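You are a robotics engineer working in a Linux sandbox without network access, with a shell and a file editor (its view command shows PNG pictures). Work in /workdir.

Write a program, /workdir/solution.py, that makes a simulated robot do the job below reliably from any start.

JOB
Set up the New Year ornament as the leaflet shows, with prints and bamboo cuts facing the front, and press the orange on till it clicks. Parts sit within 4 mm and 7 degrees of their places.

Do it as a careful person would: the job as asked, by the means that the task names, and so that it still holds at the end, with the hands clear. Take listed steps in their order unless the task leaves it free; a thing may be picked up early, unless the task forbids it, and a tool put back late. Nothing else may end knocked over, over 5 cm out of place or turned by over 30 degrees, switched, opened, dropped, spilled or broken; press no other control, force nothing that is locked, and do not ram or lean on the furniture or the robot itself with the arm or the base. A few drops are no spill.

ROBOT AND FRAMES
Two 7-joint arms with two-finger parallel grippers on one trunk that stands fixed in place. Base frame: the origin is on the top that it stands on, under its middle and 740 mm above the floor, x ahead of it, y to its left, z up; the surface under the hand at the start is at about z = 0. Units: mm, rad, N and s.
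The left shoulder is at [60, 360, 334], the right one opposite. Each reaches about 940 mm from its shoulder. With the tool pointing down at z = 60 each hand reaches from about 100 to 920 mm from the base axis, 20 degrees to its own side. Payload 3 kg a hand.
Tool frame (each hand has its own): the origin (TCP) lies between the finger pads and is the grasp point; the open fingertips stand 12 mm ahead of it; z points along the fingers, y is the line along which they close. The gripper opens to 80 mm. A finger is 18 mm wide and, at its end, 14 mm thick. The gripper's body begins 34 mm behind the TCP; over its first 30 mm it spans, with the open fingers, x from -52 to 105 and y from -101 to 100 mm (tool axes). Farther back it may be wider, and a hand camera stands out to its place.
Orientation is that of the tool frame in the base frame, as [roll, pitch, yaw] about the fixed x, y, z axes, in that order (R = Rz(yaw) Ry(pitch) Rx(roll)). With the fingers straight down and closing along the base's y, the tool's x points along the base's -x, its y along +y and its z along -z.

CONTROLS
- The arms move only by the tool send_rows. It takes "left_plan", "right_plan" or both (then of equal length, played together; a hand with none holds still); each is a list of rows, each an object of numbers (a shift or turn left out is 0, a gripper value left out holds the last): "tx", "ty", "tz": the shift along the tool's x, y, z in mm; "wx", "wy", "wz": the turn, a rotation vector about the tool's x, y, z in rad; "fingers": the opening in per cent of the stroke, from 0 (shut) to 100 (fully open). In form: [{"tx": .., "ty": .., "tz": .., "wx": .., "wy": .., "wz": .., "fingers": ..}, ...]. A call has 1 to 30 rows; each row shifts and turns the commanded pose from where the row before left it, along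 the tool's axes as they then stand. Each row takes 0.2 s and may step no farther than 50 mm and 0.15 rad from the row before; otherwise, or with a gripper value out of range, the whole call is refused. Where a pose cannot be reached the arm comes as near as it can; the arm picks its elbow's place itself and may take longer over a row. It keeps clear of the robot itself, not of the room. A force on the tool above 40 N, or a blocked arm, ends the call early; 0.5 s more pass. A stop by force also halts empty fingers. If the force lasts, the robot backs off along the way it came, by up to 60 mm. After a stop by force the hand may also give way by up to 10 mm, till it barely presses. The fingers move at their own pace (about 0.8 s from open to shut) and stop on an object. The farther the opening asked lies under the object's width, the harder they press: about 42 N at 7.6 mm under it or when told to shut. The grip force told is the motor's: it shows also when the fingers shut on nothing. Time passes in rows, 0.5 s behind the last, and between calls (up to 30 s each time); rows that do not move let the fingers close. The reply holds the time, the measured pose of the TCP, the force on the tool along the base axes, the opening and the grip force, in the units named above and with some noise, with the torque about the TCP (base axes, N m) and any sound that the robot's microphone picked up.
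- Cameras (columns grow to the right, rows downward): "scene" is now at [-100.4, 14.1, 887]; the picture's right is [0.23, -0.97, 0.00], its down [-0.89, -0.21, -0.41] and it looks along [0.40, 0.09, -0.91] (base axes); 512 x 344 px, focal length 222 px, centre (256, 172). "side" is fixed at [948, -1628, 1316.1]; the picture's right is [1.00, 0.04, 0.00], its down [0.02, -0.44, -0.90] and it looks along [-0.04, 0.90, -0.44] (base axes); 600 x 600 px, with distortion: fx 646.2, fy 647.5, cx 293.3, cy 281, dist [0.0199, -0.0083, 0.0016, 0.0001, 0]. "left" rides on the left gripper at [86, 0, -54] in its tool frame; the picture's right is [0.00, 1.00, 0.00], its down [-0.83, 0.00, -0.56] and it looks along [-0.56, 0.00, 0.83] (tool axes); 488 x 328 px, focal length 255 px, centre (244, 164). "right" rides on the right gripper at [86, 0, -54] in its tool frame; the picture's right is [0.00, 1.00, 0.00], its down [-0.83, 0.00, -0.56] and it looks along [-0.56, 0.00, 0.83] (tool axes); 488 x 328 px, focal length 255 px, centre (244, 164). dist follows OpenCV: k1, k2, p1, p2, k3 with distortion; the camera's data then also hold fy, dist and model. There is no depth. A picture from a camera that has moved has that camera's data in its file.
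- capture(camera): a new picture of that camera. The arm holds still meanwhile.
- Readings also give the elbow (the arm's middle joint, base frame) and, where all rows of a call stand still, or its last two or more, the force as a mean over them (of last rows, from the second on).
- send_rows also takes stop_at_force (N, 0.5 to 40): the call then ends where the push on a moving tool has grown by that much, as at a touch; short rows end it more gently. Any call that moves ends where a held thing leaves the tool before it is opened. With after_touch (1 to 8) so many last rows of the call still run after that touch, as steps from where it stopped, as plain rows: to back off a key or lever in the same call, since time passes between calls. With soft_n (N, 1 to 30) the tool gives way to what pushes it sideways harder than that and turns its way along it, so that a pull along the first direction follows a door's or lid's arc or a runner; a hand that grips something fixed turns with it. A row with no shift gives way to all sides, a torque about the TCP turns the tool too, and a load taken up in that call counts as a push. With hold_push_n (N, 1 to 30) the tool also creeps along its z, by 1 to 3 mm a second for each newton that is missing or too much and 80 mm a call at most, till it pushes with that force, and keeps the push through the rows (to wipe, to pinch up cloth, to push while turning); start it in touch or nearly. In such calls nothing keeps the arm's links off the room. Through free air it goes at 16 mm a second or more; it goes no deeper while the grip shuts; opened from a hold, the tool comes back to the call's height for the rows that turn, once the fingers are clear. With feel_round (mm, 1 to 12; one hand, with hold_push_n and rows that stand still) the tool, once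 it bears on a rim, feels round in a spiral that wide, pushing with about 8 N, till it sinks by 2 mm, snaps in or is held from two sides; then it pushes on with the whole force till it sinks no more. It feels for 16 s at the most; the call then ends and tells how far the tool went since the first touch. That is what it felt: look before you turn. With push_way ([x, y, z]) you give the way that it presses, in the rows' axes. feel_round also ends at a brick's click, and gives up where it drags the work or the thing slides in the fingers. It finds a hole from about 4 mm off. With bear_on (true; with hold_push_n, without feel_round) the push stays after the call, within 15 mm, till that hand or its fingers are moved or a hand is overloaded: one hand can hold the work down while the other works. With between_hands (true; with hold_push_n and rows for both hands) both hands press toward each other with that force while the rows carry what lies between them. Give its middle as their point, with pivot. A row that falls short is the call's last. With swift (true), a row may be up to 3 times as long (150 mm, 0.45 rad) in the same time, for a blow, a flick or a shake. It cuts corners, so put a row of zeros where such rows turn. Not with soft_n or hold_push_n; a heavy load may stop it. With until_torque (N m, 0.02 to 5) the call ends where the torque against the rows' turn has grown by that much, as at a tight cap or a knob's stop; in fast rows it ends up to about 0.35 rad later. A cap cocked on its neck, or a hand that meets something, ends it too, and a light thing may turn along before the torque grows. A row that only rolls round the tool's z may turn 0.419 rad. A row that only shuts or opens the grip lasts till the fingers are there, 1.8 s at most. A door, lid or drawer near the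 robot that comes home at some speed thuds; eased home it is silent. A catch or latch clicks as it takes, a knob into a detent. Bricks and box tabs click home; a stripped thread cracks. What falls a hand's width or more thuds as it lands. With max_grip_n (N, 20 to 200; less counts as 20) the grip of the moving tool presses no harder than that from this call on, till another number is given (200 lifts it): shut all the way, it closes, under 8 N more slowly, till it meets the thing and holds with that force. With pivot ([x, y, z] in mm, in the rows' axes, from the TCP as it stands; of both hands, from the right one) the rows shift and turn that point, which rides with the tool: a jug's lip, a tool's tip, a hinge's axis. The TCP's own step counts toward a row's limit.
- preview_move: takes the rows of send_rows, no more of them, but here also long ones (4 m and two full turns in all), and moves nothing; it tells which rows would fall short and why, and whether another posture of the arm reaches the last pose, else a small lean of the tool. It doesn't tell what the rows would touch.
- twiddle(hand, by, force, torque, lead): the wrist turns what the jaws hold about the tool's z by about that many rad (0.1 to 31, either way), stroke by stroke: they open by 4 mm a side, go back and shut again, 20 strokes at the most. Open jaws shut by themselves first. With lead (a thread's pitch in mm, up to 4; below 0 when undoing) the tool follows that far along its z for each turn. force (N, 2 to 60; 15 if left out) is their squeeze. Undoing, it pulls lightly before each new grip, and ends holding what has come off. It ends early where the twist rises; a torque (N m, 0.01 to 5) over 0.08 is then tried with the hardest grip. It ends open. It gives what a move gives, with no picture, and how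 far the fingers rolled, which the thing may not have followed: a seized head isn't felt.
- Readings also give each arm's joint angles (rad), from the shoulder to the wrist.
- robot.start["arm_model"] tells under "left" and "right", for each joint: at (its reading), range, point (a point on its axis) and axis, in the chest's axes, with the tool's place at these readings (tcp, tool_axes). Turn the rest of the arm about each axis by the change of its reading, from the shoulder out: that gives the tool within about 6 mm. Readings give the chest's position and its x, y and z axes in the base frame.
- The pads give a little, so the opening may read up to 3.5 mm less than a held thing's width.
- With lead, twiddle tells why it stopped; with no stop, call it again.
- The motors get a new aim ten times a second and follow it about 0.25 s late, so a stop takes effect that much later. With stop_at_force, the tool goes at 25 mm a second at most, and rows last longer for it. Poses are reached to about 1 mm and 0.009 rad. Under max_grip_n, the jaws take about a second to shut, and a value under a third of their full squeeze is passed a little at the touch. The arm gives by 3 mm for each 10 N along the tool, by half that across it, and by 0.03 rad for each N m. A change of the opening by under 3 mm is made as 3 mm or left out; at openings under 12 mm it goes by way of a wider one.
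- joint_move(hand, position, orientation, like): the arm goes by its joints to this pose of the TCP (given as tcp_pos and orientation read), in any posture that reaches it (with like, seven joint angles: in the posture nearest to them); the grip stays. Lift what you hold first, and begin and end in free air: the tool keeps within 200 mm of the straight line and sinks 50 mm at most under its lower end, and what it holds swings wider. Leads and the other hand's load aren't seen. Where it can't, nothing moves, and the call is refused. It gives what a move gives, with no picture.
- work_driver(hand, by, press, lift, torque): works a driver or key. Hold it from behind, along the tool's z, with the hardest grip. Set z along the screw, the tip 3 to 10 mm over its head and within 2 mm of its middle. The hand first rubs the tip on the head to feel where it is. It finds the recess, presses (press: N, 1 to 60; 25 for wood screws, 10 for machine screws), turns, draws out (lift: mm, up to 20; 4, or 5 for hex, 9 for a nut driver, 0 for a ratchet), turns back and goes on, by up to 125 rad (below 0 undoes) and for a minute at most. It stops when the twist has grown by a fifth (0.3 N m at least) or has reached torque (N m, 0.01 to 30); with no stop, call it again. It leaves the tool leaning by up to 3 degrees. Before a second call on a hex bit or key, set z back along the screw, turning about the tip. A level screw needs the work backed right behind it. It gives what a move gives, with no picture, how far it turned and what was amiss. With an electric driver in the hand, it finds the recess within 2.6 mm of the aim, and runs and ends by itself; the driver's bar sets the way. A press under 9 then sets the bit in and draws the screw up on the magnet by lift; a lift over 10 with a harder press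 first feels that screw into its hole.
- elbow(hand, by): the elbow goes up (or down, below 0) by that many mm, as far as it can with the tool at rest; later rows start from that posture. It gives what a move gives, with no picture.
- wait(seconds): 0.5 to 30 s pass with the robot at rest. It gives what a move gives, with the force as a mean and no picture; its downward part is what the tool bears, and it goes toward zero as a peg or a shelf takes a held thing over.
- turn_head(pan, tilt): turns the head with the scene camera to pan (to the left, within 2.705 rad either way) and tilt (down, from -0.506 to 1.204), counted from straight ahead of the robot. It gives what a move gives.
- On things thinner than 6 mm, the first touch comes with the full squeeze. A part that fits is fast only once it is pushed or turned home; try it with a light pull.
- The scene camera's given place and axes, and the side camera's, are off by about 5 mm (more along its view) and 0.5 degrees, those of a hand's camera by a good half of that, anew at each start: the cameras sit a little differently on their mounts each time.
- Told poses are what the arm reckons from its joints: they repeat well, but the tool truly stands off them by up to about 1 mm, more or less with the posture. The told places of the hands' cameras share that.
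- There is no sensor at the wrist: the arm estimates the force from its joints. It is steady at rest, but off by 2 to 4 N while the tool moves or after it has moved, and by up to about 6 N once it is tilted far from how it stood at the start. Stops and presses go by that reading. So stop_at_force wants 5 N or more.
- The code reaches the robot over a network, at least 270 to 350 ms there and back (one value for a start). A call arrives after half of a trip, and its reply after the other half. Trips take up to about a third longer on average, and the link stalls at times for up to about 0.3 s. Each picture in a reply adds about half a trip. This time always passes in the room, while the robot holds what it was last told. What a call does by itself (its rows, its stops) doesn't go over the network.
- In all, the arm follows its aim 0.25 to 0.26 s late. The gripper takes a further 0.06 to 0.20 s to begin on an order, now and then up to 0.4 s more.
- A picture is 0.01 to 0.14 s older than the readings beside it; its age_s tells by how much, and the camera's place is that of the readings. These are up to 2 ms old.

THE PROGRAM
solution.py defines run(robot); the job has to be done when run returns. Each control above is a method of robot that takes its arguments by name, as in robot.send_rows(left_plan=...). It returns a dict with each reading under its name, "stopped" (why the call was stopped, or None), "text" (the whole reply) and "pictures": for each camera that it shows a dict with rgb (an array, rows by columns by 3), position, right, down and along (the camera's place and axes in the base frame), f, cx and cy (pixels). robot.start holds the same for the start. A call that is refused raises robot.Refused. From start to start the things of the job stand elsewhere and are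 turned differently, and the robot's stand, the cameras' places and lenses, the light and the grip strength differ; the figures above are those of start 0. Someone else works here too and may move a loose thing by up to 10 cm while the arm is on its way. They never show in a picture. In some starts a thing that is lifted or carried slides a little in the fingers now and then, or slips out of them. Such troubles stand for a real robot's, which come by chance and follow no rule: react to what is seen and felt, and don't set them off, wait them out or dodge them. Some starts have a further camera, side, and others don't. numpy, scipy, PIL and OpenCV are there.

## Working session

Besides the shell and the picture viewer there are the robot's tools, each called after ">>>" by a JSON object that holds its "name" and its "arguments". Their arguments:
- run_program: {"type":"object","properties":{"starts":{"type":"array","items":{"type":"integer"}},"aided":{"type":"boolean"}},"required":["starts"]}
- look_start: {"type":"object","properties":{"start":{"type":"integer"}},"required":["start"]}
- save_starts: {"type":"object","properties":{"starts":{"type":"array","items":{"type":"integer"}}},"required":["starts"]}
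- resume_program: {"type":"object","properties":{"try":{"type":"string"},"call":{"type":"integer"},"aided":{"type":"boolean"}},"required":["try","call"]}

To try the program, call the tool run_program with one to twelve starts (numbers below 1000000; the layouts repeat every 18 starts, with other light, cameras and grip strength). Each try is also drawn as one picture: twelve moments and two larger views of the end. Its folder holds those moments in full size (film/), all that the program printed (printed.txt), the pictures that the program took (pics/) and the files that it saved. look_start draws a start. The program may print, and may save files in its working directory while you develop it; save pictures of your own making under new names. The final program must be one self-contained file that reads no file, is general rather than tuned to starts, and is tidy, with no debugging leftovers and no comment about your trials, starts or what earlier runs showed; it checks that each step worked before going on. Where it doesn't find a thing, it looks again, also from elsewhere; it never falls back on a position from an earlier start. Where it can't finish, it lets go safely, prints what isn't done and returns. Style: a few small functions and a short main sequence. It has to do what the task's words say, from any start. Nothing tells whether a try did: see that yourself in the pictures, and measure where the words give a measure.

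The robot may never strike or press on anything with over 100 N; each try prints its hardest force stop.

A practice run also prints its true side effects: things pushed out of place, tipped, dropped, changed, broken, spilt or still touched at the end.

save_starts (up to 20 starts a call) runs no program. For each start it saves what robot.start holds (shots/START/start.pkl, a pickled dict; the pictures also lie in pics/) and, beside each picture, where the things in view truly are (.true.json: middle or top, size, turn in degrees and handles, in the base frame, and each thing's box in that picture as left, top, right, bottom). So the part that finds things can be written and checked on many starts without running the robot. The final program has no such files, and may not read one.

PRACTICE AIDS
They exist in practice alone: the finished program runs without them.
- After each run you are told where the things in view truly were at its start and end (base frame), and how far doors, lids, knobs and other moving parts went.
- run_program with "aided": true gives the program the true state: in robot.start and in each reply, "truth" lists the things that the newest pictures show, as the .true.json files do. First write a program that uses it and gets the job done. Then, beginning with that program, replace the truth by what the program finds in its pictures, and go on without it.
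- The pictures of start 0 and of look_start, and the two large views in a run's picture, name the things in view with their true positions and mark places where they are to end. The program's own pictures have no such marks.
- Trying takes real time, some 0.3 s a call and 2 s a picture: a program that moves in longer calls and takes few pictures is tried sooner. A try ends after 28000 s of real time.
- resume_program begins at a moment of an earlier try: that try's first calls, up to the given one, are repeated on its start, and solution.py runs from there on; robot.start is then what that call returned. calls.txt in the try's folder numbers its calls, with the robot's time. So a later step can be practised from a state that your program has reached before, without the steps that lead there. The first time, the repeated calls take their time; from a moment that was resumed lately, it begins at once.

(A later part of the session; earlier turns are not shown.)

View /workdir/pics/a.png

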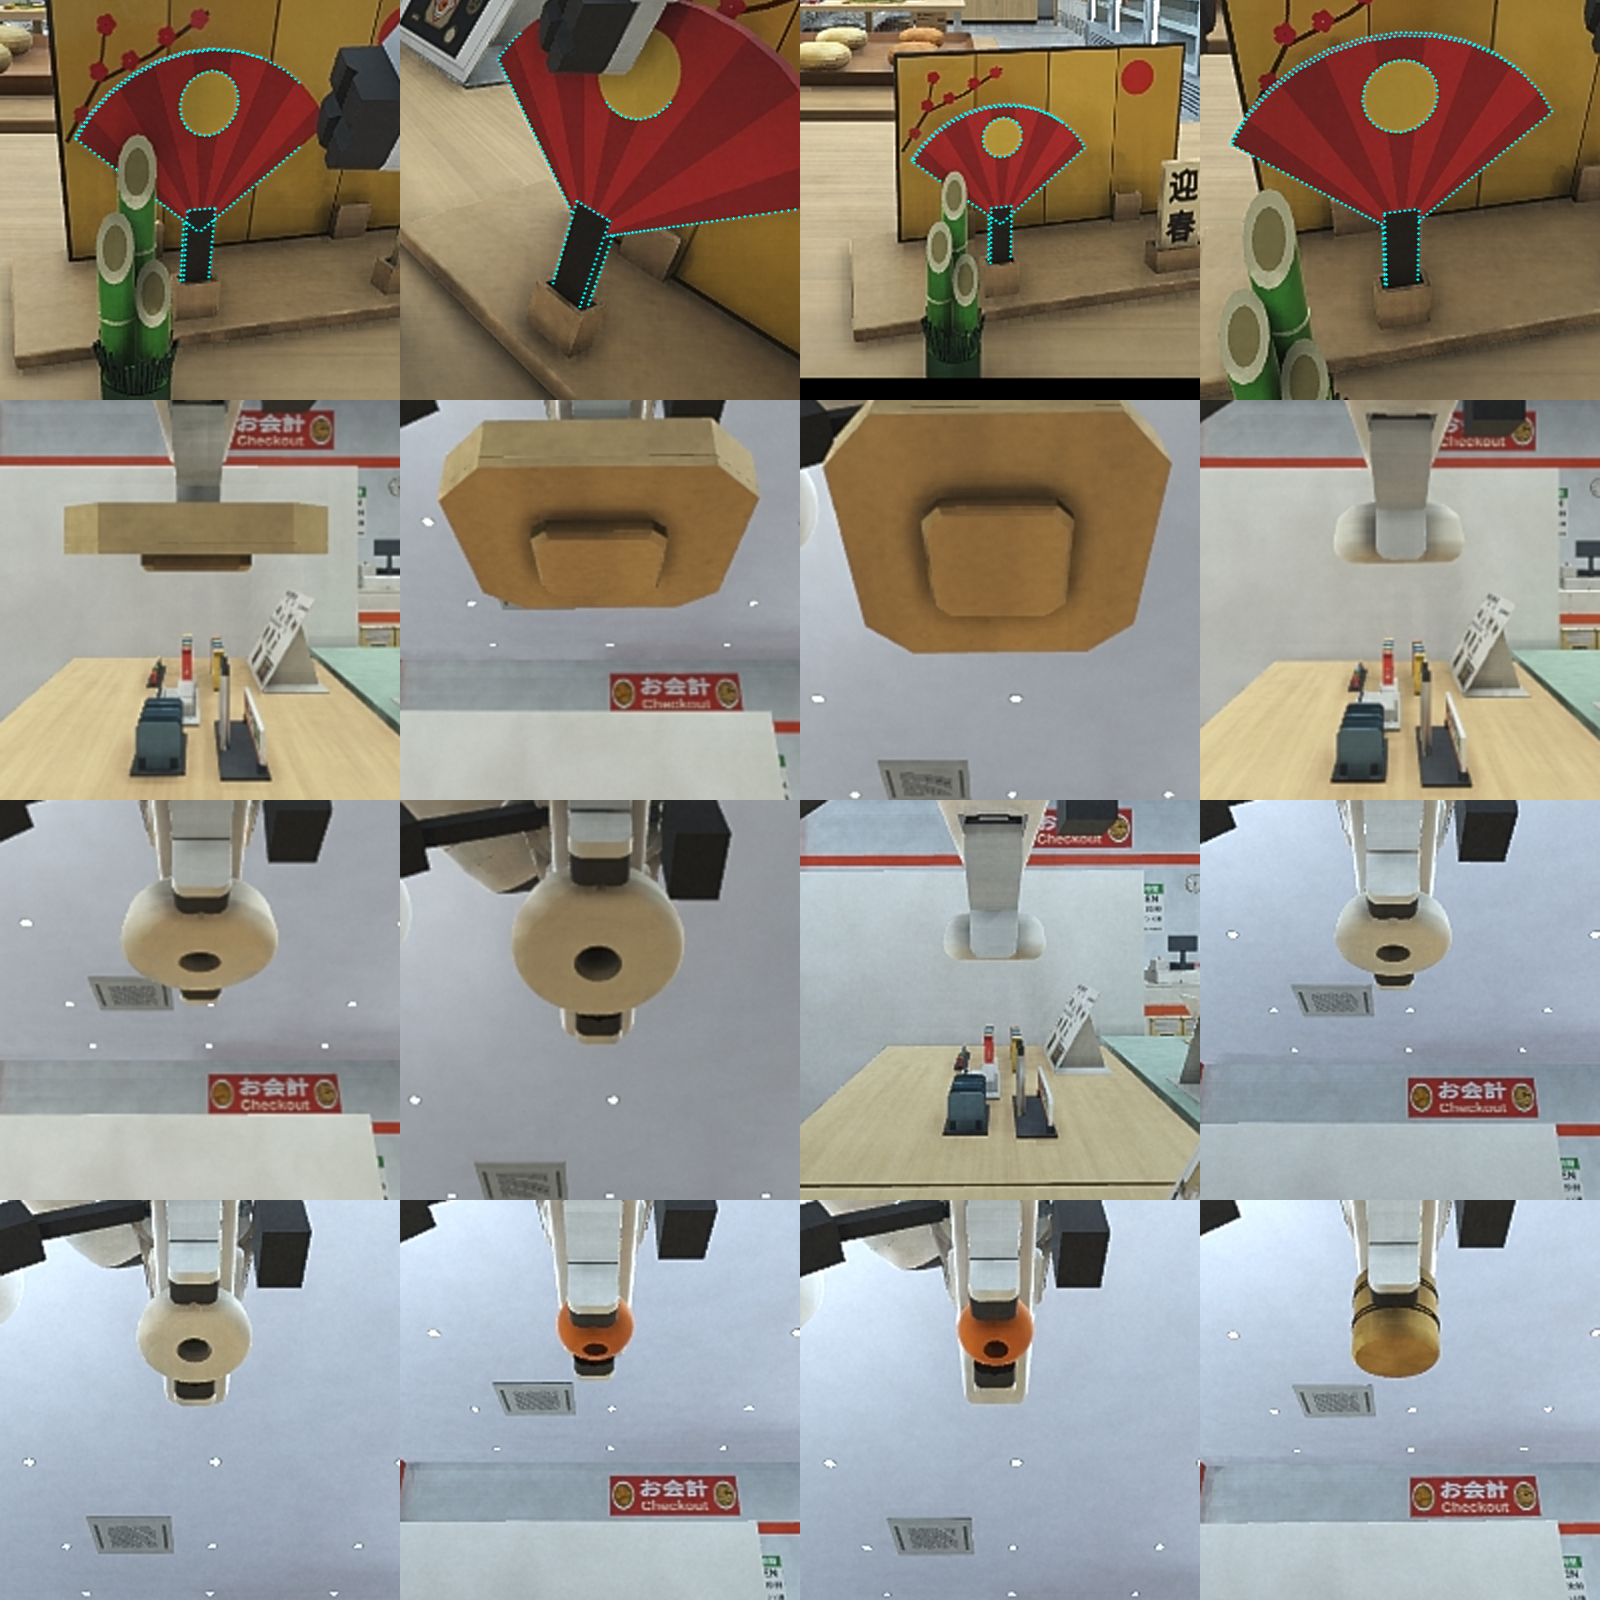

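```bash
cd /workdir && cat > src/a_base.py <<'E'
"""Sets up the New Year ornament.

Every thing is known as a small mesh. The hands' cameras find the meshes by colour and fit them by their
edges. One hand carries a part while the other hand's camera watches it go into its place.
Lengths are in mm and angles in rad; a pose is a 4 x 4 matrix, and the front of a thing is its -y.
"""
import itertools

import cv2
import numpy as np
from scipy.sparse.csgraph import dijkstra
from scipy.spatial.transform import Rotation

DEG = np.pi / 180
X, Y, Z = np.eye(3)
DICE = np.random.default_rng(0)


class Trouble(Exception):
    """A step did not work out."""


# ---------------------------------------------------------------- poses

def frame(axes, origin):
    """Poses from rotation matrices and origins."""
    T = np.zeros(np.broadcast_shapes(np.shape(axes)[:-2], np.shape(origin)[:-1]) + (4, 4))
    T[..., :3, :3], T[..., :3, 3], T[..., 3, 3] = axes, origin, 1
    return T


def spin(axis, angle):
    """Rotation matrices about a unit axis."""
    K, angle = np.cross(np.eye(3), axis), np.asarray(angle)[..., None, None]
    return np.eye(3) + np.sin(angle) * K + (1 - np.cos(angle)) * (K @ K)


def pose(shift=(0, 0, 0), turn=(0, 0, 0)):
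    return frame(Rotation.from_rotvec(turn).as_matrix(), shift)


def flat(x=0, y=0, z=0, yaw=0):
    return frame(spin(Z, yaw), np.stack(np.broadcast_arrays(x, y, z), -1))


def inv(T):
    axes = np.swapaxes(T[..., :3, :3], -1, -2)
    return frame(axes, -(axes @ T[..., :3, 3:])[..., 0])


def apply(T, points):
    """The points (or one point) as carried by each pose."""
    if np.ndim(points) == 1:
        return T[..., :3, :3] @ points + T[..., :3, 3]
    return points @ np.swapaxes(T[..., :3, :3], -1, -2) + T[..., None, :3, 3]


def twist(T):
    """Shift and rotation vector of a pose."""
    return np.r_[T[:3, 3], Rotation.from_matrix(T[:3, :3]).as_rotvec()]


def apart(A, B):
    """Distance and angle between two poses."""
    return norm(twist(inv(A) @ B).reshape(2, 3))


def yaw_of(T):
    return np.arctan2(T[1, 0] - T[0, 1], T[0, 0] + T[1, 1])


def dot(a, b):
    return np.einsum('...k,...k->...', a, b)


def norm(v):
    return np.sqrt(dot(v, v))


def unit(v):
    return v / np.maximum(norm(v), 1e-9)[..., None]


def grid(*values):
    """All combinations of the values, a row each."""
    return np.array(list(itertools.product(*values)), float)
E
cat > src/e_arm.py <<'E'
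# ---------------------------------------------------------------- the arms' geometry

def balls(radius, centres):
    return np.c_[centres, np.broadcast_to(radius, len(centres))]


def carried(T, spheres):
    """The balls (x, y, z, radius) as carried by each pose."""
    centres = apply(T, spheres[:, :3])
    return np.concatenate([centres, np.broadcast_to(spheres[:, 3:], centres.shape[:-1] + (1,))], -1)


def gap(some, others):
    """Least distance between two sets of balls."""
    between = norm(some[..., :, None, :3] - others[..., None, :, :3])
    return (between - some[..., :, None, 3] - others[..., None, :, 3]).min((-1, -2))


ROUGH_HAND = np.vstack([balls(42, grid([0], [-75, -38, 0, 38, 75], [-68])),
                        balls(24, grid([0], [-45, -15, 15, 45], [-12])),
                        balls(28, [[90, 0, -65], [50, 0, -80], [-38, 0, -62]]),
                        balls(50, [[0, 0, -130], [0, 45, -130]])])
HAND_BODY = np.vstack([balls(12, grid([-12, 12], np.linspace(-95, 95, 15), [-42])),
                       balls(27, grid([0], np.linspace(-84, 82, 10), [-62])),
                       balls(33, grid([0], np.linspace(-78, 76, 7), [-88])),
                       balls(13, grid([-43], [-9, 9], [-53, -71])),
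                       balls(14, grid([82, 99], [-6, 6], [-57, -73])),
                       balls(12, [[40, 0, -87], [55, 0, -81], [70, 0, -76]]),
                       balls(48, [[0, 0, -130], [0, 0, -165]]), balls(34, [[0, 62, -132]])])
FINGER = np.vstack([balls(4.5, grid([-4.7, 0, 4.7], np.linspace(inner, outer, 2 + (outer > 14)), [z]))
                    for z, inner, outer in ((7.7, 4.5, 9.5), (2, 4.5, 10.5), (-4, 5.5, 13), (-10, 9, 16),
                                            (-16, 11, 19), (-23, 10, 22), (-30, 7, 22))])


def hand_balls(opening):
    finger = FINGER + [0, opening / 2, 0, 0]
    return np.vstack([HAND_BODY, finger, finger * [1, -1, 1, 1]])


def swing(axis, u, v):
    """The angle about the axis that takes u towards v."""
    return np.arctan2(dot(np.cross(u, v), axis), dot(u, v) - dot(u, axis) * dot(v, axis))


def swing_twice(a, b, u, v, branch):
    """The angles about two square axes that take u to v, turning about b first."""
    middle = (dot(v, a)[..., None] * a + dot(u, b)[..., None] * b
              + (branch * np.sqrt(dot(u, u) - dot(v, a) ** 2 - dot(u, b) ** 2))[..., None] * np.cross(a, b))
    return swing(a, middle, v), swing(b, u, middle)


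class Linkage:
    """The joints of one arm, with balls for its links."""

    def __init__(self, start, side):
        model = start['arm_model'][side]
        chest = frame(np.transpose(start['chest axes']), start['chest position'])
        self.at, (self.low, self.high) = np.array(model['at']), np.transpose(model['range'])
        self.points, self.axes = apply(chest, np.array(model['point'])), unit(model['axis'] @ chest[:3, :3].T)
        self.tool_at = chest @ frame(Rotation.from_matrix(np.transpose(model['tool_axes'])).as_matrix(), model['tcp'])
        (shoulder, _, upper, elbow, wrist, _, flange), a = self.points, self.axes
        self.link_balls = [
            (0, balls(64, [shoulder + 60 * a[1], shoulder - 60 * a[1]])),
            (1, balls(62, np.linspace(shoulder, upper, 5)[1:4])),
            (2, balls(62, [elbow + 55 * a[3], elbow - 55 * a[3]])),
            (4, balls(60, [wrist + 340 * a[4], wrist + 280 * a[4], wrist + 220 * a[4]])),
            (4, balls([42, 40, 55], [wrist + k * a[4] + j * a[5] for k, j in ((150, 55), (80, 80), (0, 75))])),
            (5, balls(54, [wrist, flange + 75 * a[6], flange + 125 * a[6]]))]

    def turn(self, joint, by):
        axes = spin(self.axes[joint], by)
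        return frame(axes, self.points[joint] - axes @ self.points[joint])

    def forward(self, q):
        """The tool's pose and the links' balls for joint angles."""
        links = list(itertools.accumulate((self.turn(j, q[..., j] - self.at[j]) for j in range(7)), np.matmul))
        return links[6] @ self.tool_at, np.concatenate([carried(links[j], b) for j, b in self.link_balls], -2)

    @np.errstate(invalid='ignore')
    def postures(self, tools):
        """A fan of joint angles for each tool pose; NaN where one is out of range."""
        (shoulder, _, _, elbow, wrist, _, _), a = self.points, self.axes
        d7 = np.linspace(self.low[6] + 0.1, self.high[6] - 0.1, 48)[:, None, None] - self.at[6]
        G = (tools @ inv(self.tool_at))[..., None, None, None, :, :] @ self.turn(6, -d7)
        u, v, span = wrist - elbow, shoulder - elbow, apply(inv(G), shoulder) - wrist
        d4 = swing(a[3], u, v) - np.arccos((u @ u + v @ v - dot(span, span)) / (2 * norm(u) * norm(v)))
        both = np.array([1, -1])
        d5, d6 = swing_twice(a[4], a[5], span, apply(self.turn(3, -d4), shoulder) - wrist, both[:, None])
        R = G[..., :3, :3] @ spin(a[5], -d6) @ spin(a[4], -d5) @ spin(a[3], -d4)
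        d1, d2 = swing_twice(a[0], a[1], a[2], R @ a[2], both)
        d3 = swing(a[2], a[3], spin(a[1], -d2) @ spin(a[0], -d1) @ R @ a[3])
        q = np.stack(np.broadcast_arrays(d1, d2, d3, d4, d5, d6, d7), -1) + self.at
        q = ((q - self.low) % (2 * np.pi) + self.low).reshape(tools.shape[:-2] + (-1, 7))
        q[~((q > self.low + 0.05) & (q < self.high - 0.05)).all(-1)] = np.nan
        return q

    def strain(self, q):
        """How awkward a posture is."""
        room = np.minimum(q - self.low, self.high - q)
        return np.exp(-room / 0.2).sum(-1) * 2 + q ** 2 @ [0.03, 0, 0.12, 0, 0.06, 0, 0]
E
cat > t1.py <<'E'
import pickle,time
for f in 'a_base','e_arm': exec(open(f'src/{f}.py').read())
np.set_printoptions(precision=3,suppress=True,linewidth=150)
st=pickle.load(open('shots/0/start.pkl','rb'))
for side in('left','right'):
    L=Linkage(st,side)
    q=DICE.uniform(L.low+.2,L.high-.2,(600,7)); q[:,3]=np.maximum(q[:,3],.6)
    T,b=L.forward(q); t=time.time(); Q=L.postures(T); print(time.time()-t,Q.shape,b.shape)
    ok=~np.isnan(Q[...,0]); print(ok.sum(1).mean(),(ok.sum(1)==0).sum())
    T2,_=L.forward(Q); e=norm(T2[...,:3,3]-T[:,None,:3,3]); print(np.nanpercentile(e,[50,90,99,100]), np.nanmax(abs(T2[...,:3,:3]-T[:,None,:3,:3])))
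    print(np.nanpercentile(np.nanmin(abs(Q-q[:,None]).max(-1),1),[50,90,99]))
for k,v in st['pictures']['left'].items():
    if k!='rgb': print(k,v)
print(st['text'])
E
python t1.py
```

```text
0.13068771362304688 (600, 192, 7) (600, 16, 4)
34.25 0
[0.062 0.104 0.137 0.149] 4.9904524956900786e-14
[0.074 0.423 1.059]
0.09178638458251953 (600, 192, 7) (600, 16, 4)
35.835 0
[0.07  0.099 0.112 0.119] 1.474376176702208e-13
[0.075 0.469 1.045]
position [540.2 247.8 395.7]
right [ 0.     1.    -0.002]
down [0.826 0.001 0.563]
along [ 0.563 -0.002 -0.827]
f 255.2
cx 244.0
cy 164.0
age_s 0.088
clock: 0.0
left_tcp_pos: [626.7, 247.5, 341.8]
left_orientation: [3.141, 0.0, -3.141]
left_wrist_force: [0.0, 0.0, 0.0]
left_torque: [0.0, 0.0, 0.0]
left_gripper_width: 79.9
left_finger_force: 0.1
left_joint angles: [0.12, 0.082, 0.077, 1.939, -0.007, 1.121, 0.199]
left_elbow: [167.0, 341.0, 641.9]
right_tcp_pos: [565.8, -348.3, 261.1]
right_orientation: [3.141, 0.0, 3.141]
right_wrist_force: [0.0, 0.0, 0.0]
right_torque: [0.0, 0.0, 0.0]
right_gripper_width: 79.9
right_finger_force: 0.1
right_joint angles: [0.014, -0.035, 0.009, 2.306, 0.0, 0.871, 0.023]
right_elbow: [131.0, -357.9, 653.1]
chest position: [0.1, 0.1, 333.9]
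chest axes: [[1.0, 0.0, 0.0], [0.0, 1.0, 0.0], [0.0, 0.0, 1.0]]
head pan, tilt: [0.232, 1.147]
```

```bash
cd /workdir && cat > solution.py <<'E'
import sys
for f in 'a_base','e_arm': exec(open(f'/workdir/src/{f}.py').read())
np.set_printoptions(precision=3,suppress=True,linewidth=150)
DOWN=np.diag([-1.,1,-1,1])
def run(robot):
    L=Linkage(robot.start,'left'); last={}
    def tool(r): return frame(Rotation.from_euler('xyz',r['left_orientation']).as_matrix(),r['left_tcp_pos'])
    def jm(T):
        Q=L.postures(T); q=Q[np.nanargmin(L.strain(Q))]
        r=robot.joint_move(hand='left',position=T[:3,3].tolist(),orientation=Rotation.from_matrix(T[:3,:3]).as_euler('xyz').tolist(),like=q.tolist())
        print('jm',r['clock'],q,np.array(r['left_joint angles'])-q,twist(inv(T)@tool(r))); return r
    def rows(rs,T,tag,**kw):
        r=robot.send_rows(left_plan=rs,**kw); e=twist(inv(T)@tool(r))
        w=robot.wait(seconds=.5); print(tag,r['clock'],e,'|',twist(inv(T)@tool(w)),w['left_wrist_force'],r['stopped'],np.array(w['left_joint angles']))
    r=robot.send_rows(left_plan=[{'tz':-40}]*3)
    T=flat(330,100,230,.5)@DOWN@pose(turn=(0,.5,0)); r=jm(T); print(r['text'])
    for k in range(2): rows([{'tx':0}],T,'zero')
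    for ax,n in(('tx',0),('ty',1),('tz',2)):
        for d in(.3,.3,.3,-.3,-1,1,5,-5):
            T=T@pose(np.eye(3)[n]*d); rows([{ax:d}],T,f'{ax} {d}')
    for d in(.005,.005,-.02,.1,-.1):
        T=T@pose(turn=(0,0,d)); rows([{'wz':d}],T,f'wz {d}')
    v=T[:3,:3].T@[0,0,-1.]
    for d,n,kw in((30,3,{}),(-30,3,{}),(3,30,dict(stop_at_force=6)),(-1,20,dict(stop_at_force=6)),(-20,4,dict(stop_at_force=6))):
        T=T@pose(v*d*n); rows([dict(zip(('tx','ty','tz'),(v*d).tolist()))]*n,T,f'down {d}x{n}',**kw)
    print(robot.send_rows(left_plan=[{'fingers':50}])['text'])
    print(robot.preview_move(left_plan=[{'tz':50},{'tx':900}]))
E
```

```text
(no output)
```

>>> {"name": "run_program", "arguments": {"starts": [4], "aided": true}}

```text
start 4: the program ran to its end; ended at 108 s after 76 calls; force stops 0; side effects: none; picture: runs/011_start4/film.png
truly, at the start (base frame, mm): lacquer board middle [353.0, 9.0, 16.0], turned -87.0 degrees; offering stand foot middle [507.0, 78.0, 22.0], turned -170.0 degrees; offering tray middle [195.0, 221.0, 15.0], turned 91.0 degrees; large mochi middle [373.0, 398.0, 17.0], turned 150.0 degrees; small mochi middle [192.0, 66.0, 15.0], turned -141.0 degrees; straw tub middle [164.0, -22.0, 17.0], turned -158.0 degrees; bamboo bundle middle [330.0, -242.0, 50.0], turned -43.0 degrees; straw tub middle [233.0, -364.0, 17.0], turned 155.0 degrees; bamboo bundle middle [446.0, -254.0, 50.0], turned -94.0 degrees; sake barrel middle [392.0, -361.0, 18.0], turned -64.0 degrees; gold screen middle [579.0, -316.0, 71.0], turned -78.0 degrees; red fan middle [510.0, -280.0, 61.0], turned -78.0 degrees; greeting plaque middle [533.0, -387.0, 41.0], turned -78.0 degrees; leaflet middle [672.0, 174.0, 133.0], turned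 -87.0 degrees; ornament holder middle [550.0, -322.0, 14.0], turned -78.0 degrees
truly, at the end (base frame, mm): lacquer board middle [353.0, 9.0, 16.0], turned -87.0 degrees; offering stand foot middle [507.0, 78.0, 22.0], turned -170.0 degrees; offering tray middle [195.0, 221.0, 15.0], turned 91.0 degrees; large mochi middle [373.0, 398.0, 17.0], turned 150.0 degrees; small mochi middle [192.0, 66.0, 15.0], turned -141.0 degrees; straw tub middle [164.0, -22.0, 17.0], turned -158.0 degrees; bamboo bundle middle [330.0, -242.0, 50.0], turned -43.0 degrees; straw tub middle [233.0, -364.0, 17.0], turned 155.0 degrees; bamboo bundle middle [446.0, -254.0, 50.0], turned -94.0 degrees; sake barrel middle [392.0, -361.0, 18.0], turned -64.0 degrees; gold screen middle [579.0, -316.0, 71.0], turned -78.0 degrees; red fan middle [510.0, -280.0, 61.0], turned -78.0 degrees; greeting plaque middle [533.0, -387.0, 41.0], turned -78.0 degrees; ornament holder middle [550.0, -322.0, 14.0], turned -78.0 degrees; leaflet middle [672.0, 174.0, 133.0], turned -87.0 degrees
, 1.0, 0.0], [0.0, 0.0, 1.0]]
{'stopped': None, 'text': "left hand would fall short: row 2 (row 2: the arm would meet the robot's body; short by 477.0 mm and 0.0 rad; no clear posture reaches the last pose from here)", 'left hand would fall short': "row 2 (row 2: the arm would meet the robot's body; short by 477.0 mm and 0.0 rad; no clear posture reaches the last pose from here)", 'truth': [{'name': 'lacquer board', 'centre': [353.0, 9.0, 16.0], 'size': [276.0, 164.0, 32.0], 'yaw': -87.0, 'tilt': 0, 'foot_top_z': [0.0, 32.0]}, {'name': 'offering stand foot', 'centre': [507.0, 78.0, 22.0], 'size': [54.0, 54.0, 44.0], 'yaw': -170.0, 'tilt': 0, 'foot_top_z': [0.0, 44.0]}, {'name': 'offering tray', 'centre': [195.0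, 221.0, 15.0], 'size': [100.0, 100.0, 29.0], 'yaw': 91.0, 'tilt': 0, 'foot_top_z': [0.0, 29.0]}, {'name': 'large mochi', 'centre': [373.0, 398.0, 17.0], 'size': [58.0, 58.0, 34.0], 'yaw': 150.0, 'tilt': 0, 'foot_top_z': [0.0, 34.0]}, {'name': 'small mochi', 'centre': [192.0, 66.0, 15.0], 'size': [46.0, 46.0, 29.0], 'yaw': -141.0, 'tilt': 0, 'foot_top_z': [0.0, 29.0]}, {'name': 'straw tub', 'centre': [164.0, -22.0, 17.0], 'size': [34.0, 34.0, 34.0], 'yaw': -158.0, 'tilt': 0, 'foot_top_z': [0.0, 34.0]}, {'name': 'bamboo bundle', 'centre': [330.0, -242.0, 50.0], 'size': [23.0, 23.0, 100.0], 'yaw': -43.0, 'tilt': 0, 'foot_top_z': [0.0, 100.0]}, {'name': 'straw tub', 'centre': [233.0, -364.0, 17.0], 'size': [34.0, 34.0, 34.0], 'yaw': 155.0, 'tilt': 0, 'foot_top_z': [0.0, 34.0]}, {'name': 'bamboo bundle', 'centre': [446.0, -254.0, 50.0], 'size': [23.0, 23.0, 100.0], 'yaw': -94.0, 'tilt': 0, 'foot_top_z': [0.0, 100.0]}, {'name': 'sake barrel', 'centre': [392.0, -361.0, 18.0], 'size': [32.0, 32.0, 36.0], 'yaw': -64.0, 'tilt': 0, 'foot_top_z': [0.0, 36.0]}, {'name': 'gold screen', 'centre': [579.0, -316.0, 71.0], 'size': [200.0, 4.0, 125.0], 'yaw': -78.0, 'tilt': 0, 'foot_top_z': [8.0, 133.0]}, {'name': 'red fan', 'centre': [510.0, -280.0, 61.0], 'size': [95.0, 4.0, 106.0], 'yaw': -78.0, 'tilt': 0, 'foot_top_z': [8.0, 114.0]}, {'name': 'greeting plaque', 'centre': [533.0, -387.0, 41.0], 'size': [26.0, 5.0, 66.0], 'yaw': -78.0, 'tilt': 0, 'foot_top_z': [8.0, 74.0]}, {'name': 'ornament holder', 'centre': [550.0, -322.0, 14.0], 'size': [260.0, 90.0, 28.0], 'yaw': -78.0, 'tilt': 0, 'foot_top_z': [0.0, 28.0]}, {'name': 'leaflet', 'centre': [672.0, 174.0, 133.0], 'size': [420.0, 193.0, 265.0], 'yaw': -87.0, 'tilt': 0, 'foot_top_z': [0.0, 265.0]}], 'pictures': {}}
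```

```bash
cd /workdir && cut -c1-220 runs/011_start4/printed.txt | grep -v '^right\|^chest'; ls runs/011_start4/ runs/011_start4/film; head -5 runs/011_start4/calls.txt
```

```text
jm 4.0 [ 0.74  -0.233 -0.154  2.605  0.468  1.06   0.801] [-0.068  0.001  0.07   0.001  0.014  0.006 -0.007] [ 0.564  0.375 -0.034 -0.    -0.003 -0.002]
clock: 4.0
left_tcp_pos: [329.4, 100.1, 230.3]
left_orientation: [3.14, -0.497, -2.639]
left_wrist_force: [1.0, 1.0, 0.2]
left_torque: [0.09, 0.14, 0.04]
left_gripper_width: 79.9
left_finger_force: 0.1
left_joint angles: [0.672, -0.232, -0.084, 2.606, 0.482, 1.066, 0.794]
left_elbow: [69.9, 361.0, 660.1]
zero 5.1 [ 0.25   0.096 -0.091 -0.003 -0.003 -0.001] | [ 0.298  0.096 -0.179 -0.003 -0.003 -0.001] [0.9, 1.0, 0.2] None [ 0.67  -0.23  -0.084  2.604  0.48   1.068  0.792]
zero 7.6 [ 0.298  0.096 -0.179 -0.003 -0.003 -0.001] | [ 0.298  0.096 -0.179 -0.003 -0.003 -0.001] [1.0, 0.9, 0.1] None [ 0.67  -0.23  -0.084  2.604  0.48   1.068  0.792]
tx 0.3 10.0 [-0.002  0.096 -0.179 -0.003 -0.003 -0.001] | [-0.002  0.096 -0.179 -0.003 -0.003 -0.001] [0.9, 1.0, 0.2] None [ 0.67  -0.23  -0.084  2.604  0.48   1.068  0.792]
tx 0.3 12.5 [-0.302  0.096 -0.179 -0.003 -0.003 -0.001] | [-0.302  0.096 -0.179 -0.003 -0.003 -0.001] [0.9, 0.8, 0.2] None [ 0.67  -0.23  -0.084  2.604  0.48   1.068  0.792]
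tx 0.3 14.9 [-0.602  0.096 -0.179 -0.003 -0.003 -0.001] | [-0.602  0.096 -0.179 -0.003 -0.003 -0.001] [0.9, 0.9, 0.1] None [ 0.67  -0.23  -0.084  2.604  0.48   1.068  0.792]
tx -0.3 17.4 [-0.302  0.096 -0.179 -0.003 -0.003 -0.001] | [-0.302  0.096 -0.179 -0.003 -0.003 -0.001] [0.9, 1.0, 0.1] None [ 0.67  -0.23  -0.084  2.604  0.48   1.068  0.792]
tx -1 19.9 [ 0.698  0.096 -0.179 -0.003 -0.003 -0.001] | [ 0.698  0.096 -0.179 -0.003 -0.003 -0.001] [0.8, 0.9, -0.1] None [ 0.67  -0.23  -0.084  2.604  0.48   1.068  0.792]
tx 1 22.3 [-0.302  0.096 -0.179 -0.003 -0.003 -0.001] | [-0.302  0.096 -0.179 -0.003 -0.003 -0.001] [0.9, 0.9, 0.0] None [ 0.67  -0.23  -0.084  2.604  0.48   1.068  0.792]
tx 5 24.7 [ 0.277 -0.164  0.362 -0.003 -0.003 -0.001] | [ 0.158 -0.124  0.297 -0.003 -0.003 -0.001] [0.5, 1.5, 0.2] None [ 0.675 -0.243 -0.077  2.609  0.483  1.07   0.803]
tx -5 27.1 [ 0.052  0.208  0.47  -0.003 -0.003 -0.001] | [ 0.12  -0.151  0.28  -0.003 -0.003 -0.001] [-0.4, 1.2, 0.5] None [ 0.67  -0.232 -0.082  2.604  0.482  1.066  0.794]
ty 0.3 29.6 [ 0.12  -0.451  0.28  -0.003 -0.003 -0.001] | [ 0.12  -0.451  0.28  -0.003 -0.003 -0.001] [-0.4, 1.1, 0.3] None [ 0.67  -0.232 -0.082  2.604  0.482  1.066  0.794]
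ty 0.3 32.0 [ 0.12  -0.751  0.28  -0.003 -0.003 -0.001] | [ 0.12  -0.751  0.28  -0.003 -0.003 -0.001] [-0.3, 1.2, 0.4] None [ 0.67  -0.232 -0.082  2.604  0.482  1.066  0.794]
ty 0.3 34.5 [-0.366 -0.046 -0.214 -0.003 -0.003 -0.001] | [-0.324 -0.134 -0.191 -0.003 -0.003 -0.001] [-0.3, 1.0, 0.2] None [ 0.668 -0.232 -0.084  2.606  0.48   1.068  0.792]
ty -0.3 36.9 [-0.324  0.166 -0.191 -0.003 -0.003 -0.001] | [-0.324  0.166 -0.191 -0.003 -0.003 -0.001] [-0.4, 1.0, 0.3] None [ 0.668 -0.232 -0.084  2.606  0.48   1.068  0.792]
ty -1 39.4 [-0.041  0.376  0.192 -0.003 -0.003 -0.001] | [-0.083  0.464  0.169 -0.003 -0.003 -0.001] [-0.4, 1.4, 0.2] None [ 0.67  -0.23  -0.082  2.604  0.482  1.066  0.794]
ty 1 41.8 [-0.083 -0.536  0.169 -0.003 -0.003 -0.001] | [-0.083 -0.536  0.169 -0.003 -0.003 -0.001] [-0.4, 1.4, 0.2] None [ 0.67  -0.23  -0.082  2.604  0.482  1.066  0.794]
ty 5 44.2 [-0.3    0.458  0.392 -0.001 -0.003 -0.001] | [-0.258  0.37   0.415 -0.003 -0.003 -0.001] [0.7, 0.4, 0.2] None [ 0.665 -0.246 -0.086  2.62   0.476  1.068  0.789]
ty -5 46.6 [-0.621  0.07  -0.012 -0.003 -0.003 -0.001] | [-0.573  0.07  -0.099 -0.003 -0.003 -0.001] [0.5, 1.4, 0.3] None [ 0.668 -0.232 -0.082  2.606  0.48   1.068  0.792]
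tz 0.3 49.1 [-0.621  0.07  -0.312 -0.003 -0.003 -0.001] | [-0.621  0.07  -0.312 -0.003 -0.003 -0.001] [0.4, 1.3, 0.3] None [ 0.668 -0.232 -0.082  2.606  0.48   1.068  0.792]
tz 0.3 51.5 [ 0.616 -0.017 -0.164 -0.003 -0.003 -0.001] | [ 0.015  0.095 -0.378 -0.003 -0.003 -0.001] [0.5, 1.0, 0.4] None [ 0.668 -0.232 -0.08   2.606  0.482  1.066  0.792]
tz 0.3 54.0 [ 0.015  0.095 -0.678 -0.003 -0.003 -0.001] | [ 0.015  0.095 -0.678 -0.003 -0.003 -0.001] [0.3, 1.1, 0.5] None [ 0.668 -0.232 -0.08   2.606  0.482  1.066  0.792]
tz -0.3 56.4 [ 0.015  0.095 -0.378 -0.003 -0.003 -0.001] | [ 0.015  0.095 -0.378 -0.003 -0.003 -0.001] [0.4, 1.1, 0.6] None [ 0.668 -0.232 -0.08   2.606  0.482  1.066  0.792]
tz -1 58.9 [ 0.595  0.103  0.027 -0.003 -0.003 -0.001] | [ 0.547  0.103  0.115 -0.003 -0.003 -0.001] [0.4, 1.0, 0.4] None [ 0.668 -0.234 -0.08   2.606  0.482  1.07   0.794]
tz 1 61.3 [ 0.032 -0.033 -0.027 -0.003 -0.003 -0.001] | [ 0.08  -0.033 -0.114 -0.003 -0.003 -0.001] [0.5, 0.6, 0.5] None [ 0.668 -0.232 -0.08   2.606  0.482  1.066  0.792]
tz 5 63.8 [ 0.235 -0.159  0.212 -0.003 -0.001 -0.001] | [ 0.087 -0.167  0.017 -0.003 -0.002 -0.001] [0.4, -0.9, 0.9] None [ 0.672 -0.227 -0.077  2.613  0.489  1.052  0.789]
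tz -5 66.2 [-0.451  0.35  -0.291 -0.003 -0.002 -0.001] | [-0.386  0.222 -0.027 -0.003 -0.002 -0.001] [-0.7, -1.3, -0.3] None [ 0.667 -0.232 -0.08   2.606  0.482  1.066  0.792]
wz 0.005 68.7 [-0.385  0.224 -0.027 -0.003 -0.002 -0.006] | [-0.385  0.224 -0.027 -0.003 -0.002 -0.006] [-0.7, -1.3, -0.2] None [ 0.667 -0.232 -0.08   2.606  0.482  1.066  0.792]
wz 0.005 71.2 [-0.384  0.226 -0.027  0.     0.004 -0.   ] | [-0.425  0.314 -0.05   0.     0.004 -0.   ] [-0.9, -0.9, -0.1] None [ 0.668 -0.23  -0.084  2.606  0.487  1.07   0.777]
wz -0.02 73.6 [-0.388  0.218 -0.027  0.002 -0.002 -0.   ] | [-0.431  0.306 -0.05   0.001 -0.002  0.002] [-1.2, -1.0, -0.5] None [ 0.667 -0.234 -0.079  2.609  0.485  1.063  0.798]
wz 0.1 76.0 [-0.364  0.256 -0.027 -0.002 -0.001 -0.002] | [-0.364  0.256 -0.027 -0.002 -0.001 -0.004] [-1.2, -0.3, -0.3] None [ 0.672 -0.232 -0.086  2.606  0.482  1.066  0.705]
wz -0.1 78.5 [-0.436  0.218  0.06  -0.002  0.003 -0.003] | [-0.393  0.131  0.083 -0.001  0.003 -0.002] [0.2, -0.4, -0.2] None [ 0.663 -0.23  -0.077  2.606  0.487  1.07   0.798]
down 30x3 81.4 [-0.059 -0.345  0.263 -0.001  0.005 -0.002] | [ 0.243 -0.158 -0.026 -0.001  0.003 -0.002] [0.4, 2.3, -0.2] None [ 0.679 -0.007 -0.061  2.639  0.614  0.848  0.639]
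down -30x3 84.3 [ 0.028  0.598  0.202 -0.001 -0.001 -0.001] | [-0.202  0.372  0.645 -0.001  0.003 -0.002] [-0.3, 0.3, -0.6] None [ 0.709 -0.232 -0.122  2.608  0.476  1.063  0.806]
down 3x30 92.5 [ 0.991  0.616 -1.095 -0.001  0.003 -0.002] | [ 0.962  0.568 -1.225 -0.001  0.003 -0.002] [1.2, -0.2, 0.8] None [ 0.724 -0.012 -0.108  2.641  0.611  0.85   0.641]
down -1x20 98.7 [ 1.737  0.193 -1.487 -0.001  0.003 -0.002] | [ 1.718  0.24  -1.27  -0.001  0.003 -0.002] [0.2, 0.3, -0.8] None [ 0.717 -0.07  -0.106  2.641  0.574  0.895  0.684]
down -20x4 104.2 [ 1.575  0.638 -1.232 -0.     0.001 -0.002] | [ 1.546  0.59  -1.361 -0.     0.003 -0.002] [-0.2, 1.2, -1.8] None [ 0.684 -0.258 -0.099  2.597  0.469  1.098  0.82 ]
clock: 107.1
left_tcp_pos: [328.1, 100.3, 241.7]
left_orientation: [3.135, -0.503, -2.628]
left_wrist_force: [-0.1, 1.2, -1.8]
left_mean force: [-0.11, 1.16, -1.81]
left_torque: [-0.16, 0.02, -0.07]
left_gripper_width: 40.0
left_finger_force: 0.0
left_joint angles: [0.684, -0.258, -0.099, 2.597, 0.469, 1.098, 0.82]
left_elbow: [63.9, 366.9, 661.0]
left joints allow a turn about the tool's z of: [5.585, -1.222]
{'stopped': None, 'text': "left hand would fall short: row 2 (row 2: the arm would meet the robot's body; short by 477.0 mm and 0.0 rad; no clear posture reaches the last pose from here)", 'left hand would fall short': "
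runs/011_start4/:
calls.txt
film
film.png
pics
printed.txt
solution.py

runs/011_start4/film:
00_0s.png
01_11s.png
02_17s.png
03_30s.png
04_42s.png
05_48s.png
06_60s.png
07_66s.png
08_78s.png
09_92s.png
10_99s.png
11_108s.png
1 1.4 s send_rows
2 4.0 s joint_move
3 5.1 s send_rows
4 6.5 s wait
5 7.6 s send_rows
```

```bash
cd /workdir && python - <<'E'
s=open('solution.py').read()
s=s[:s.index("    r=robot.send_rows(left_plan=[{'tz':-40}]*3)")]+'''
    r=robot.send_rows(left_plan=[{'tz':-40}]*3)
    def est(T):
        E=[]
        for d in np.array([[4,3,1],[-7,1,2],[2,-8,-5],[1,4,2]]):
            T=T@pose(d); r=robot.send_rows(left_plan=[dict(zip(('tx','ty','tz'),d.tolist())),{'tx':0}]); E.append(twist(inv(T)@tool(r)))
        return np.mean(E,0)
    for seq in ([(-3,30,6)],[(3,30,6)],[(1,20,6)],[(-1,20,6)],[(20,4,6)],[(20,4,0)],[(3,30,0)],[(3,30,20)],[(5,2,6),(5,2,6),(5,2,6),(5,2,6)],[(1,20,8),(0,2,0)]):
        T=flat(330,100,270,.5)@DOWN@pose(turn=(0,.5,0)); jm(T@pose((30,0,0))); r=jm(T); v=T[:3,:3].T@[0,0,-1.]
        for d,n,f in seq:
            e0=twist(inv(T)@tool(r))
            T=T@pose(v*d*n); r=robot.send_rows(left_plan=[dict(zip(('tx','ty','tz'),(v*d).tolist()))]*n,**(dict(stop_at_force=f) if f else {}))
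            print('   ',d,n,f,'before',e0,'after',twist(inv(T)@tool(r)),r['stopped'])
        print('   est',est(T))
'''
open('solution.py','w').write(s)
E
```

```text
(no output)
```

>>> {"name": "run_program", "arguments": {"starts": [4], "aided": true}}

```text
start 4: the program ran to its end; ended at 136 s after 75 calls; force stops 0; side effects: none; picture: runs/012_start4/film.png
truly, at the start (base frame, mm): lacquer board middle [353.0, 9.0, 16.0], turned -87.0 degrees; offering stand foot middle [507.0, 78.0, 22.0], turned -170.0 degrees; offering tray middle [195.0, 221.0, 15.0], turned 91.0 degrees; large mochi middle [373.0, 398.0, 17.0], turned 150.0 degrees; small mochi middle [192.0, 66.0, 15.0], turned -141.0 degrees; straw tub middle [164.0, -22.0, 17.0], turned -158.0 degrees; bamboo bundle middle [330.0, -242.0, 50.0], turned -43.0 degrees; straw tub middle [233.0, -364.0, 17.0], turned 155.0 degrees; bamboo bundle middle [446.0, -254.0, 50.0], turned -94.0 degrees; sake barrel middle [392.0, -361.0, 18.0], turned -64.0 degrees; gold screen middle [579.0, -316.0, 71.0], turned -78.0 degrees; red fan middle [510.0, -280.0, 61.0], turned -78.0 degrees; greeting plaque middle [533.0, -387.0, 41.0], turned -78.0 degrees; leaflet middle [672.0, 174.0, 133.0], turned -87.0 degrees; ornament holder middle [550.0, -322.0, 14.0], turned -78.0 degrees
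truly, at the end (base frame, mm): lacquer board middle [353.0, 9.0, 16.0], turned -87.0 degrees; offering stand foot middle [507.0, 78.0, 22.0], turned -170.0 degrees; offering tray middle [195.0, 221.0, 15.0], turned 91.0 degrees; large mochi middle [373.0, 398.0, 17.0], turned 150.0 degrees; small mochi middle [192.0, 66.0, 15.0], turned -141.0 degrees; straw tub middle [164.0, -22.0, 17.0], turned -158.0 degrees; bamboo bundle middle [330.0, -242.0, 50.0], turned -43.0 degrees; straw tub middle [233.0, -364.0, 17.0], turned 155.0 degrees; bamboo bundle middle [446.0, -254.0, 50.0], turned -94.0 degrees; sake barrel middle [392.0, -361.0, 18.0], turned -64.0 degrees; gold screen middle [579.0, -316.0, 71.0], turned -78.0 degrees; red fan middle [510.0, -280.0, 61.0], turned -78.0 degrees; greeting plaque middle [533.0, -387.0, 41.0], turned -78.0 degrees; ornament holder middle [550.0, -322.0, 14.0], turned -78.0 degrees; leaflet middle [672.0, 174.0, 133.0], turned -87.0 degrees
 0.006  0.001 -0.001] after [-0.164  0.359  0.366  0.005  0.001  0.001] None
   est [ 0.03   0.104  0.314  0.006  0.001 -0.001]
jm 80.9 [ 0.302 -0.382  0.312  2.573  0.584  1.253  0.801] [ 0.009  0.    -0.008  0.003  0.002 -0.003  0.004] [ 0.697 -0.086  0.475  0.004  0.003 -0.004]
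jm 82.3 [ 0.469 -0.304  0.101  2.559  0.5    1.194  0.801] [-0.006  0.     0.005 -0.     0.003  0.002 -0.005] [ 0.161 -0.128  0.088 -0.001  0.002  0.004]
    3 30 0 before [ 0.161 -0.128  0.088 -0.001  0.002  0.004] after [ 1.091  0.375 -0.999 -0.001  0.002  0.004] None
   est [ 1.088 -0.065 -1.074  0.001  0.001  0.004]
jm 95.8 [ 0.302 -0.382  0.312  2.573  0.584  1.253  0.801] [ 0.007 -0.004 -0.007  0.005  0.001 -0.007 -0.002] [-0.082 -0.031 -0.064  0.005 -0.002  0.002]
jm 97.1 [ 0.469 -0.304  0.101  2.559  0.5    1.194  0.801] [-0.006 -0.001  0.005  0.001  0.004 -0.    -0.005] [ 0.287 -0.391  0.157  0.003  0.001  0.004]
    3 30 20 before [ 0.287 -0.391  0.157  0.003  0.001  0.004] after [ 1.135 -0.024 -0.862  0.003  0.001  0.004] None
   est [ 1.113 -0.083 -0.861  0.004 -0.001  0.003]
jm 110.6 [ 0.302 -0.382  0.312  2.573  0.584  1.253  0.801] [ 0.002 -0.002 -0.003  0.003  0.002 -0.002  0.002] [-0.198  0.328  0.214  0.003  0.001 -0.002]
jm 112.0 [ 0.469 -0.304  0.101  2.559  0.5    1.194  0.801] [-0.017  0.     0.014 -0.002  0.008  0.005 -0.005] [ 0.222 -0.263 -0.107 -0.     0.005 -0.001]
    5 2 6 before [ 0.222 -0.263 -0.107 -0.     0.005 -0.001] after [ 0.036 -0.176  0.134 -0.     0.005 -0.001] None
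    5 2 6 before [ 0.036 -0.176  0.134 -0.     0.005 -0.001] after [ 0.087  0.144  0.389 -0.     0.005 -0.001] None
    5 2 6 before [ 0.087  0.144  0.389 -0.     0.005 -0.001] after [ 0.078 -0.263  0.157 -0.     0.005 -0.001] None
    5 2 6 before [ 0.078 -0.263  0.157 -0.     0.005 -0.001] after [-0.263  0.04   0.198 -0.     0.005 -0.001] None
   est [ 0.068  0.068  0.107  0.001  0.005 -0.001]
jm 123.7 [ 0.302 -0.382  0.312  2.573  0.584  1.253  0.801] [ 0.005 -0.002 -0.008  0.001  0.001  0.     0.002] [ 0.221  0.464 -0.469  0.003  0.002 -0.002]
jm 125.1 [ 0.469 -0.304  0.101  2.559  0.5    1.194  0.801] [-0.015  0.     0.012 -0.002  0.006  0.007 -0.005] [ 0.169  0.04  -0.592  0.001  0.004 -0.001]
    1 20 8 before [ 0.169  0.04  -0.592  0.001  0.004 -0.001] after [-0.513 -0.056  0.29   0.001  0.004 -0.001] None
    0 2 0 before [-0.513 -0.056  0.29   0.001  0.004 -0.001] after [-0.632 -0.016  0.225  0.001  0.004 -0.001] None
   est [-0.439 -0.233  0.428  0.001  0.004 -0.001]
```

```bash
cd /workdir && cut -c1-220 runs/012_start4/printed.txt | grep -v '^jm'
```

```text
    -3 30 6 before [ 0.133 -0.487  0.073  0.     0.001  0.   ] after [-1.13   0.032  1.32   0.001  0.001 -0.001] None
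   est [-1.222  0.034  1.14   0.001  0.001 -0.001]
    3 30 6 before [ 0.132 -0.176 -0.042  0.     0.001  0.   ] after [ 1.129 -0.111 -0.751  0.001  0.001 -0.001] None
   est [ 1.226 -0.035 -0.884  0.001  0.001 -0.001]
    1 20 6 before [ 0.167 -0.04  -0.023 -0.    -0.003 -0.002] after [-0.288  0.     0.527 -0.    -0.003 -0.002] None
   est [-0.45   0.102  0.422 -0.    -0.003 -0.002]
    -1 20 6 before [ 0.128 -0.184 -0.5    0.003  0.001  0.   ] after [ 0.773  0.248 -0.034  0.004  0.001 -0.001] None
   est [ 0.42   0.096 -0.213  0.003  0.001 -0.   ]
    20 4 6 before [-0.346 -0.096  0.267  0.001  0.002  0.   ] after [0.199 0.327 0.451 0.003 0.001 0.   ] None
   est [0.062 0.156 0.018 0.003 0.001 0.   ]
    20 4 0 before [-0.348 -0.726  0.038  0.006  0.001 -0.001] after [-0.164  0.359  0.366  0.005  0.001  0.001] None
   est [ 0.03   0.104  0.314  0.006  0.001 -0.001]
    3 30 0 before [ 0.161 -0.128  0.088 -0.001  0.002  0.004] after [ 1.091  0.375 -0.999 -0.001  0.002  0.004] None
   est [ 1.088 -0.065 -1.074  0.001  0.001  0.004]
    3 30 20 before [ 0.287 -0.391  0.157  0.003  0.001  0.004] after [ 1.135 -0.024 -0.862  0.003  0.001  0.004] None
   est [ 1.113 -0.083 -0.861  0.004 -0.001  0.003]
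    5 2 6 before [ 0.222 -0.263 -0.107 -0.     0.005 -0.001] after [ 0.036 -0.176  0.134 -0.     0.005 -0.001] None
    5 2 6 before [ 0.036 -0.176  0.134 -0.     0.005 -0.001] after [ 0.087  0.144  0.389 -0.     0.005 -0.001] None
    5 2 6 before [ 0.087  0.144  0.389 -0.     0.005 -0.001] after [ 0.078 -0.263  0.157 -0.     0.005 -0.001] None
    5 2 6 before [ 0.078 -0.263  0.157 -0.     0.005 -0.001] after [-0.263  0.04   0.198 -0.     0.005 -0.001] None
   est [ 0.068  0.068  0.107  0.001  0.005 -0.001]
    1 20 8 before [ 0.169  0.04  -0.592  0.001  0.004 -0.001] after [-0.513 -0.056  0.29   0.001  0.004 -0.001] None
    0 2 0 before [-0.513 -0.056  0.29   0.001  0.004 -0.001] after [-0.632 -0.016  0.225  0.001  0.004 -0.001] None
   est [-0.439 -0.233  0.428  0.001  0.004 -0.001]
```

```bash
cd /workdir
python - <<'E'
s=open('solution.py').read()
s=s[:s.index("    r=robot.send_rows(left_plan=[{'tz':-40}]*3)")]+'''
    q0=np.array(robot.start['left_joint angles'])
    q=np.array([-1.3,-.3,.2,2.0,.3,1.6,-3.3]); T,_=L.forward(q)
    r=robot.joint_move(hand='left',position=T[:3,3].tolist(),orientation=Rotation.from_matrix(T[:3,:3]).as_euler('xyz').tolist(),like=q.tolist())
    print(r['text']); print(q0,q)
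'''
open('solution.py','w').write(s)
E
```

```text
(no output)
```

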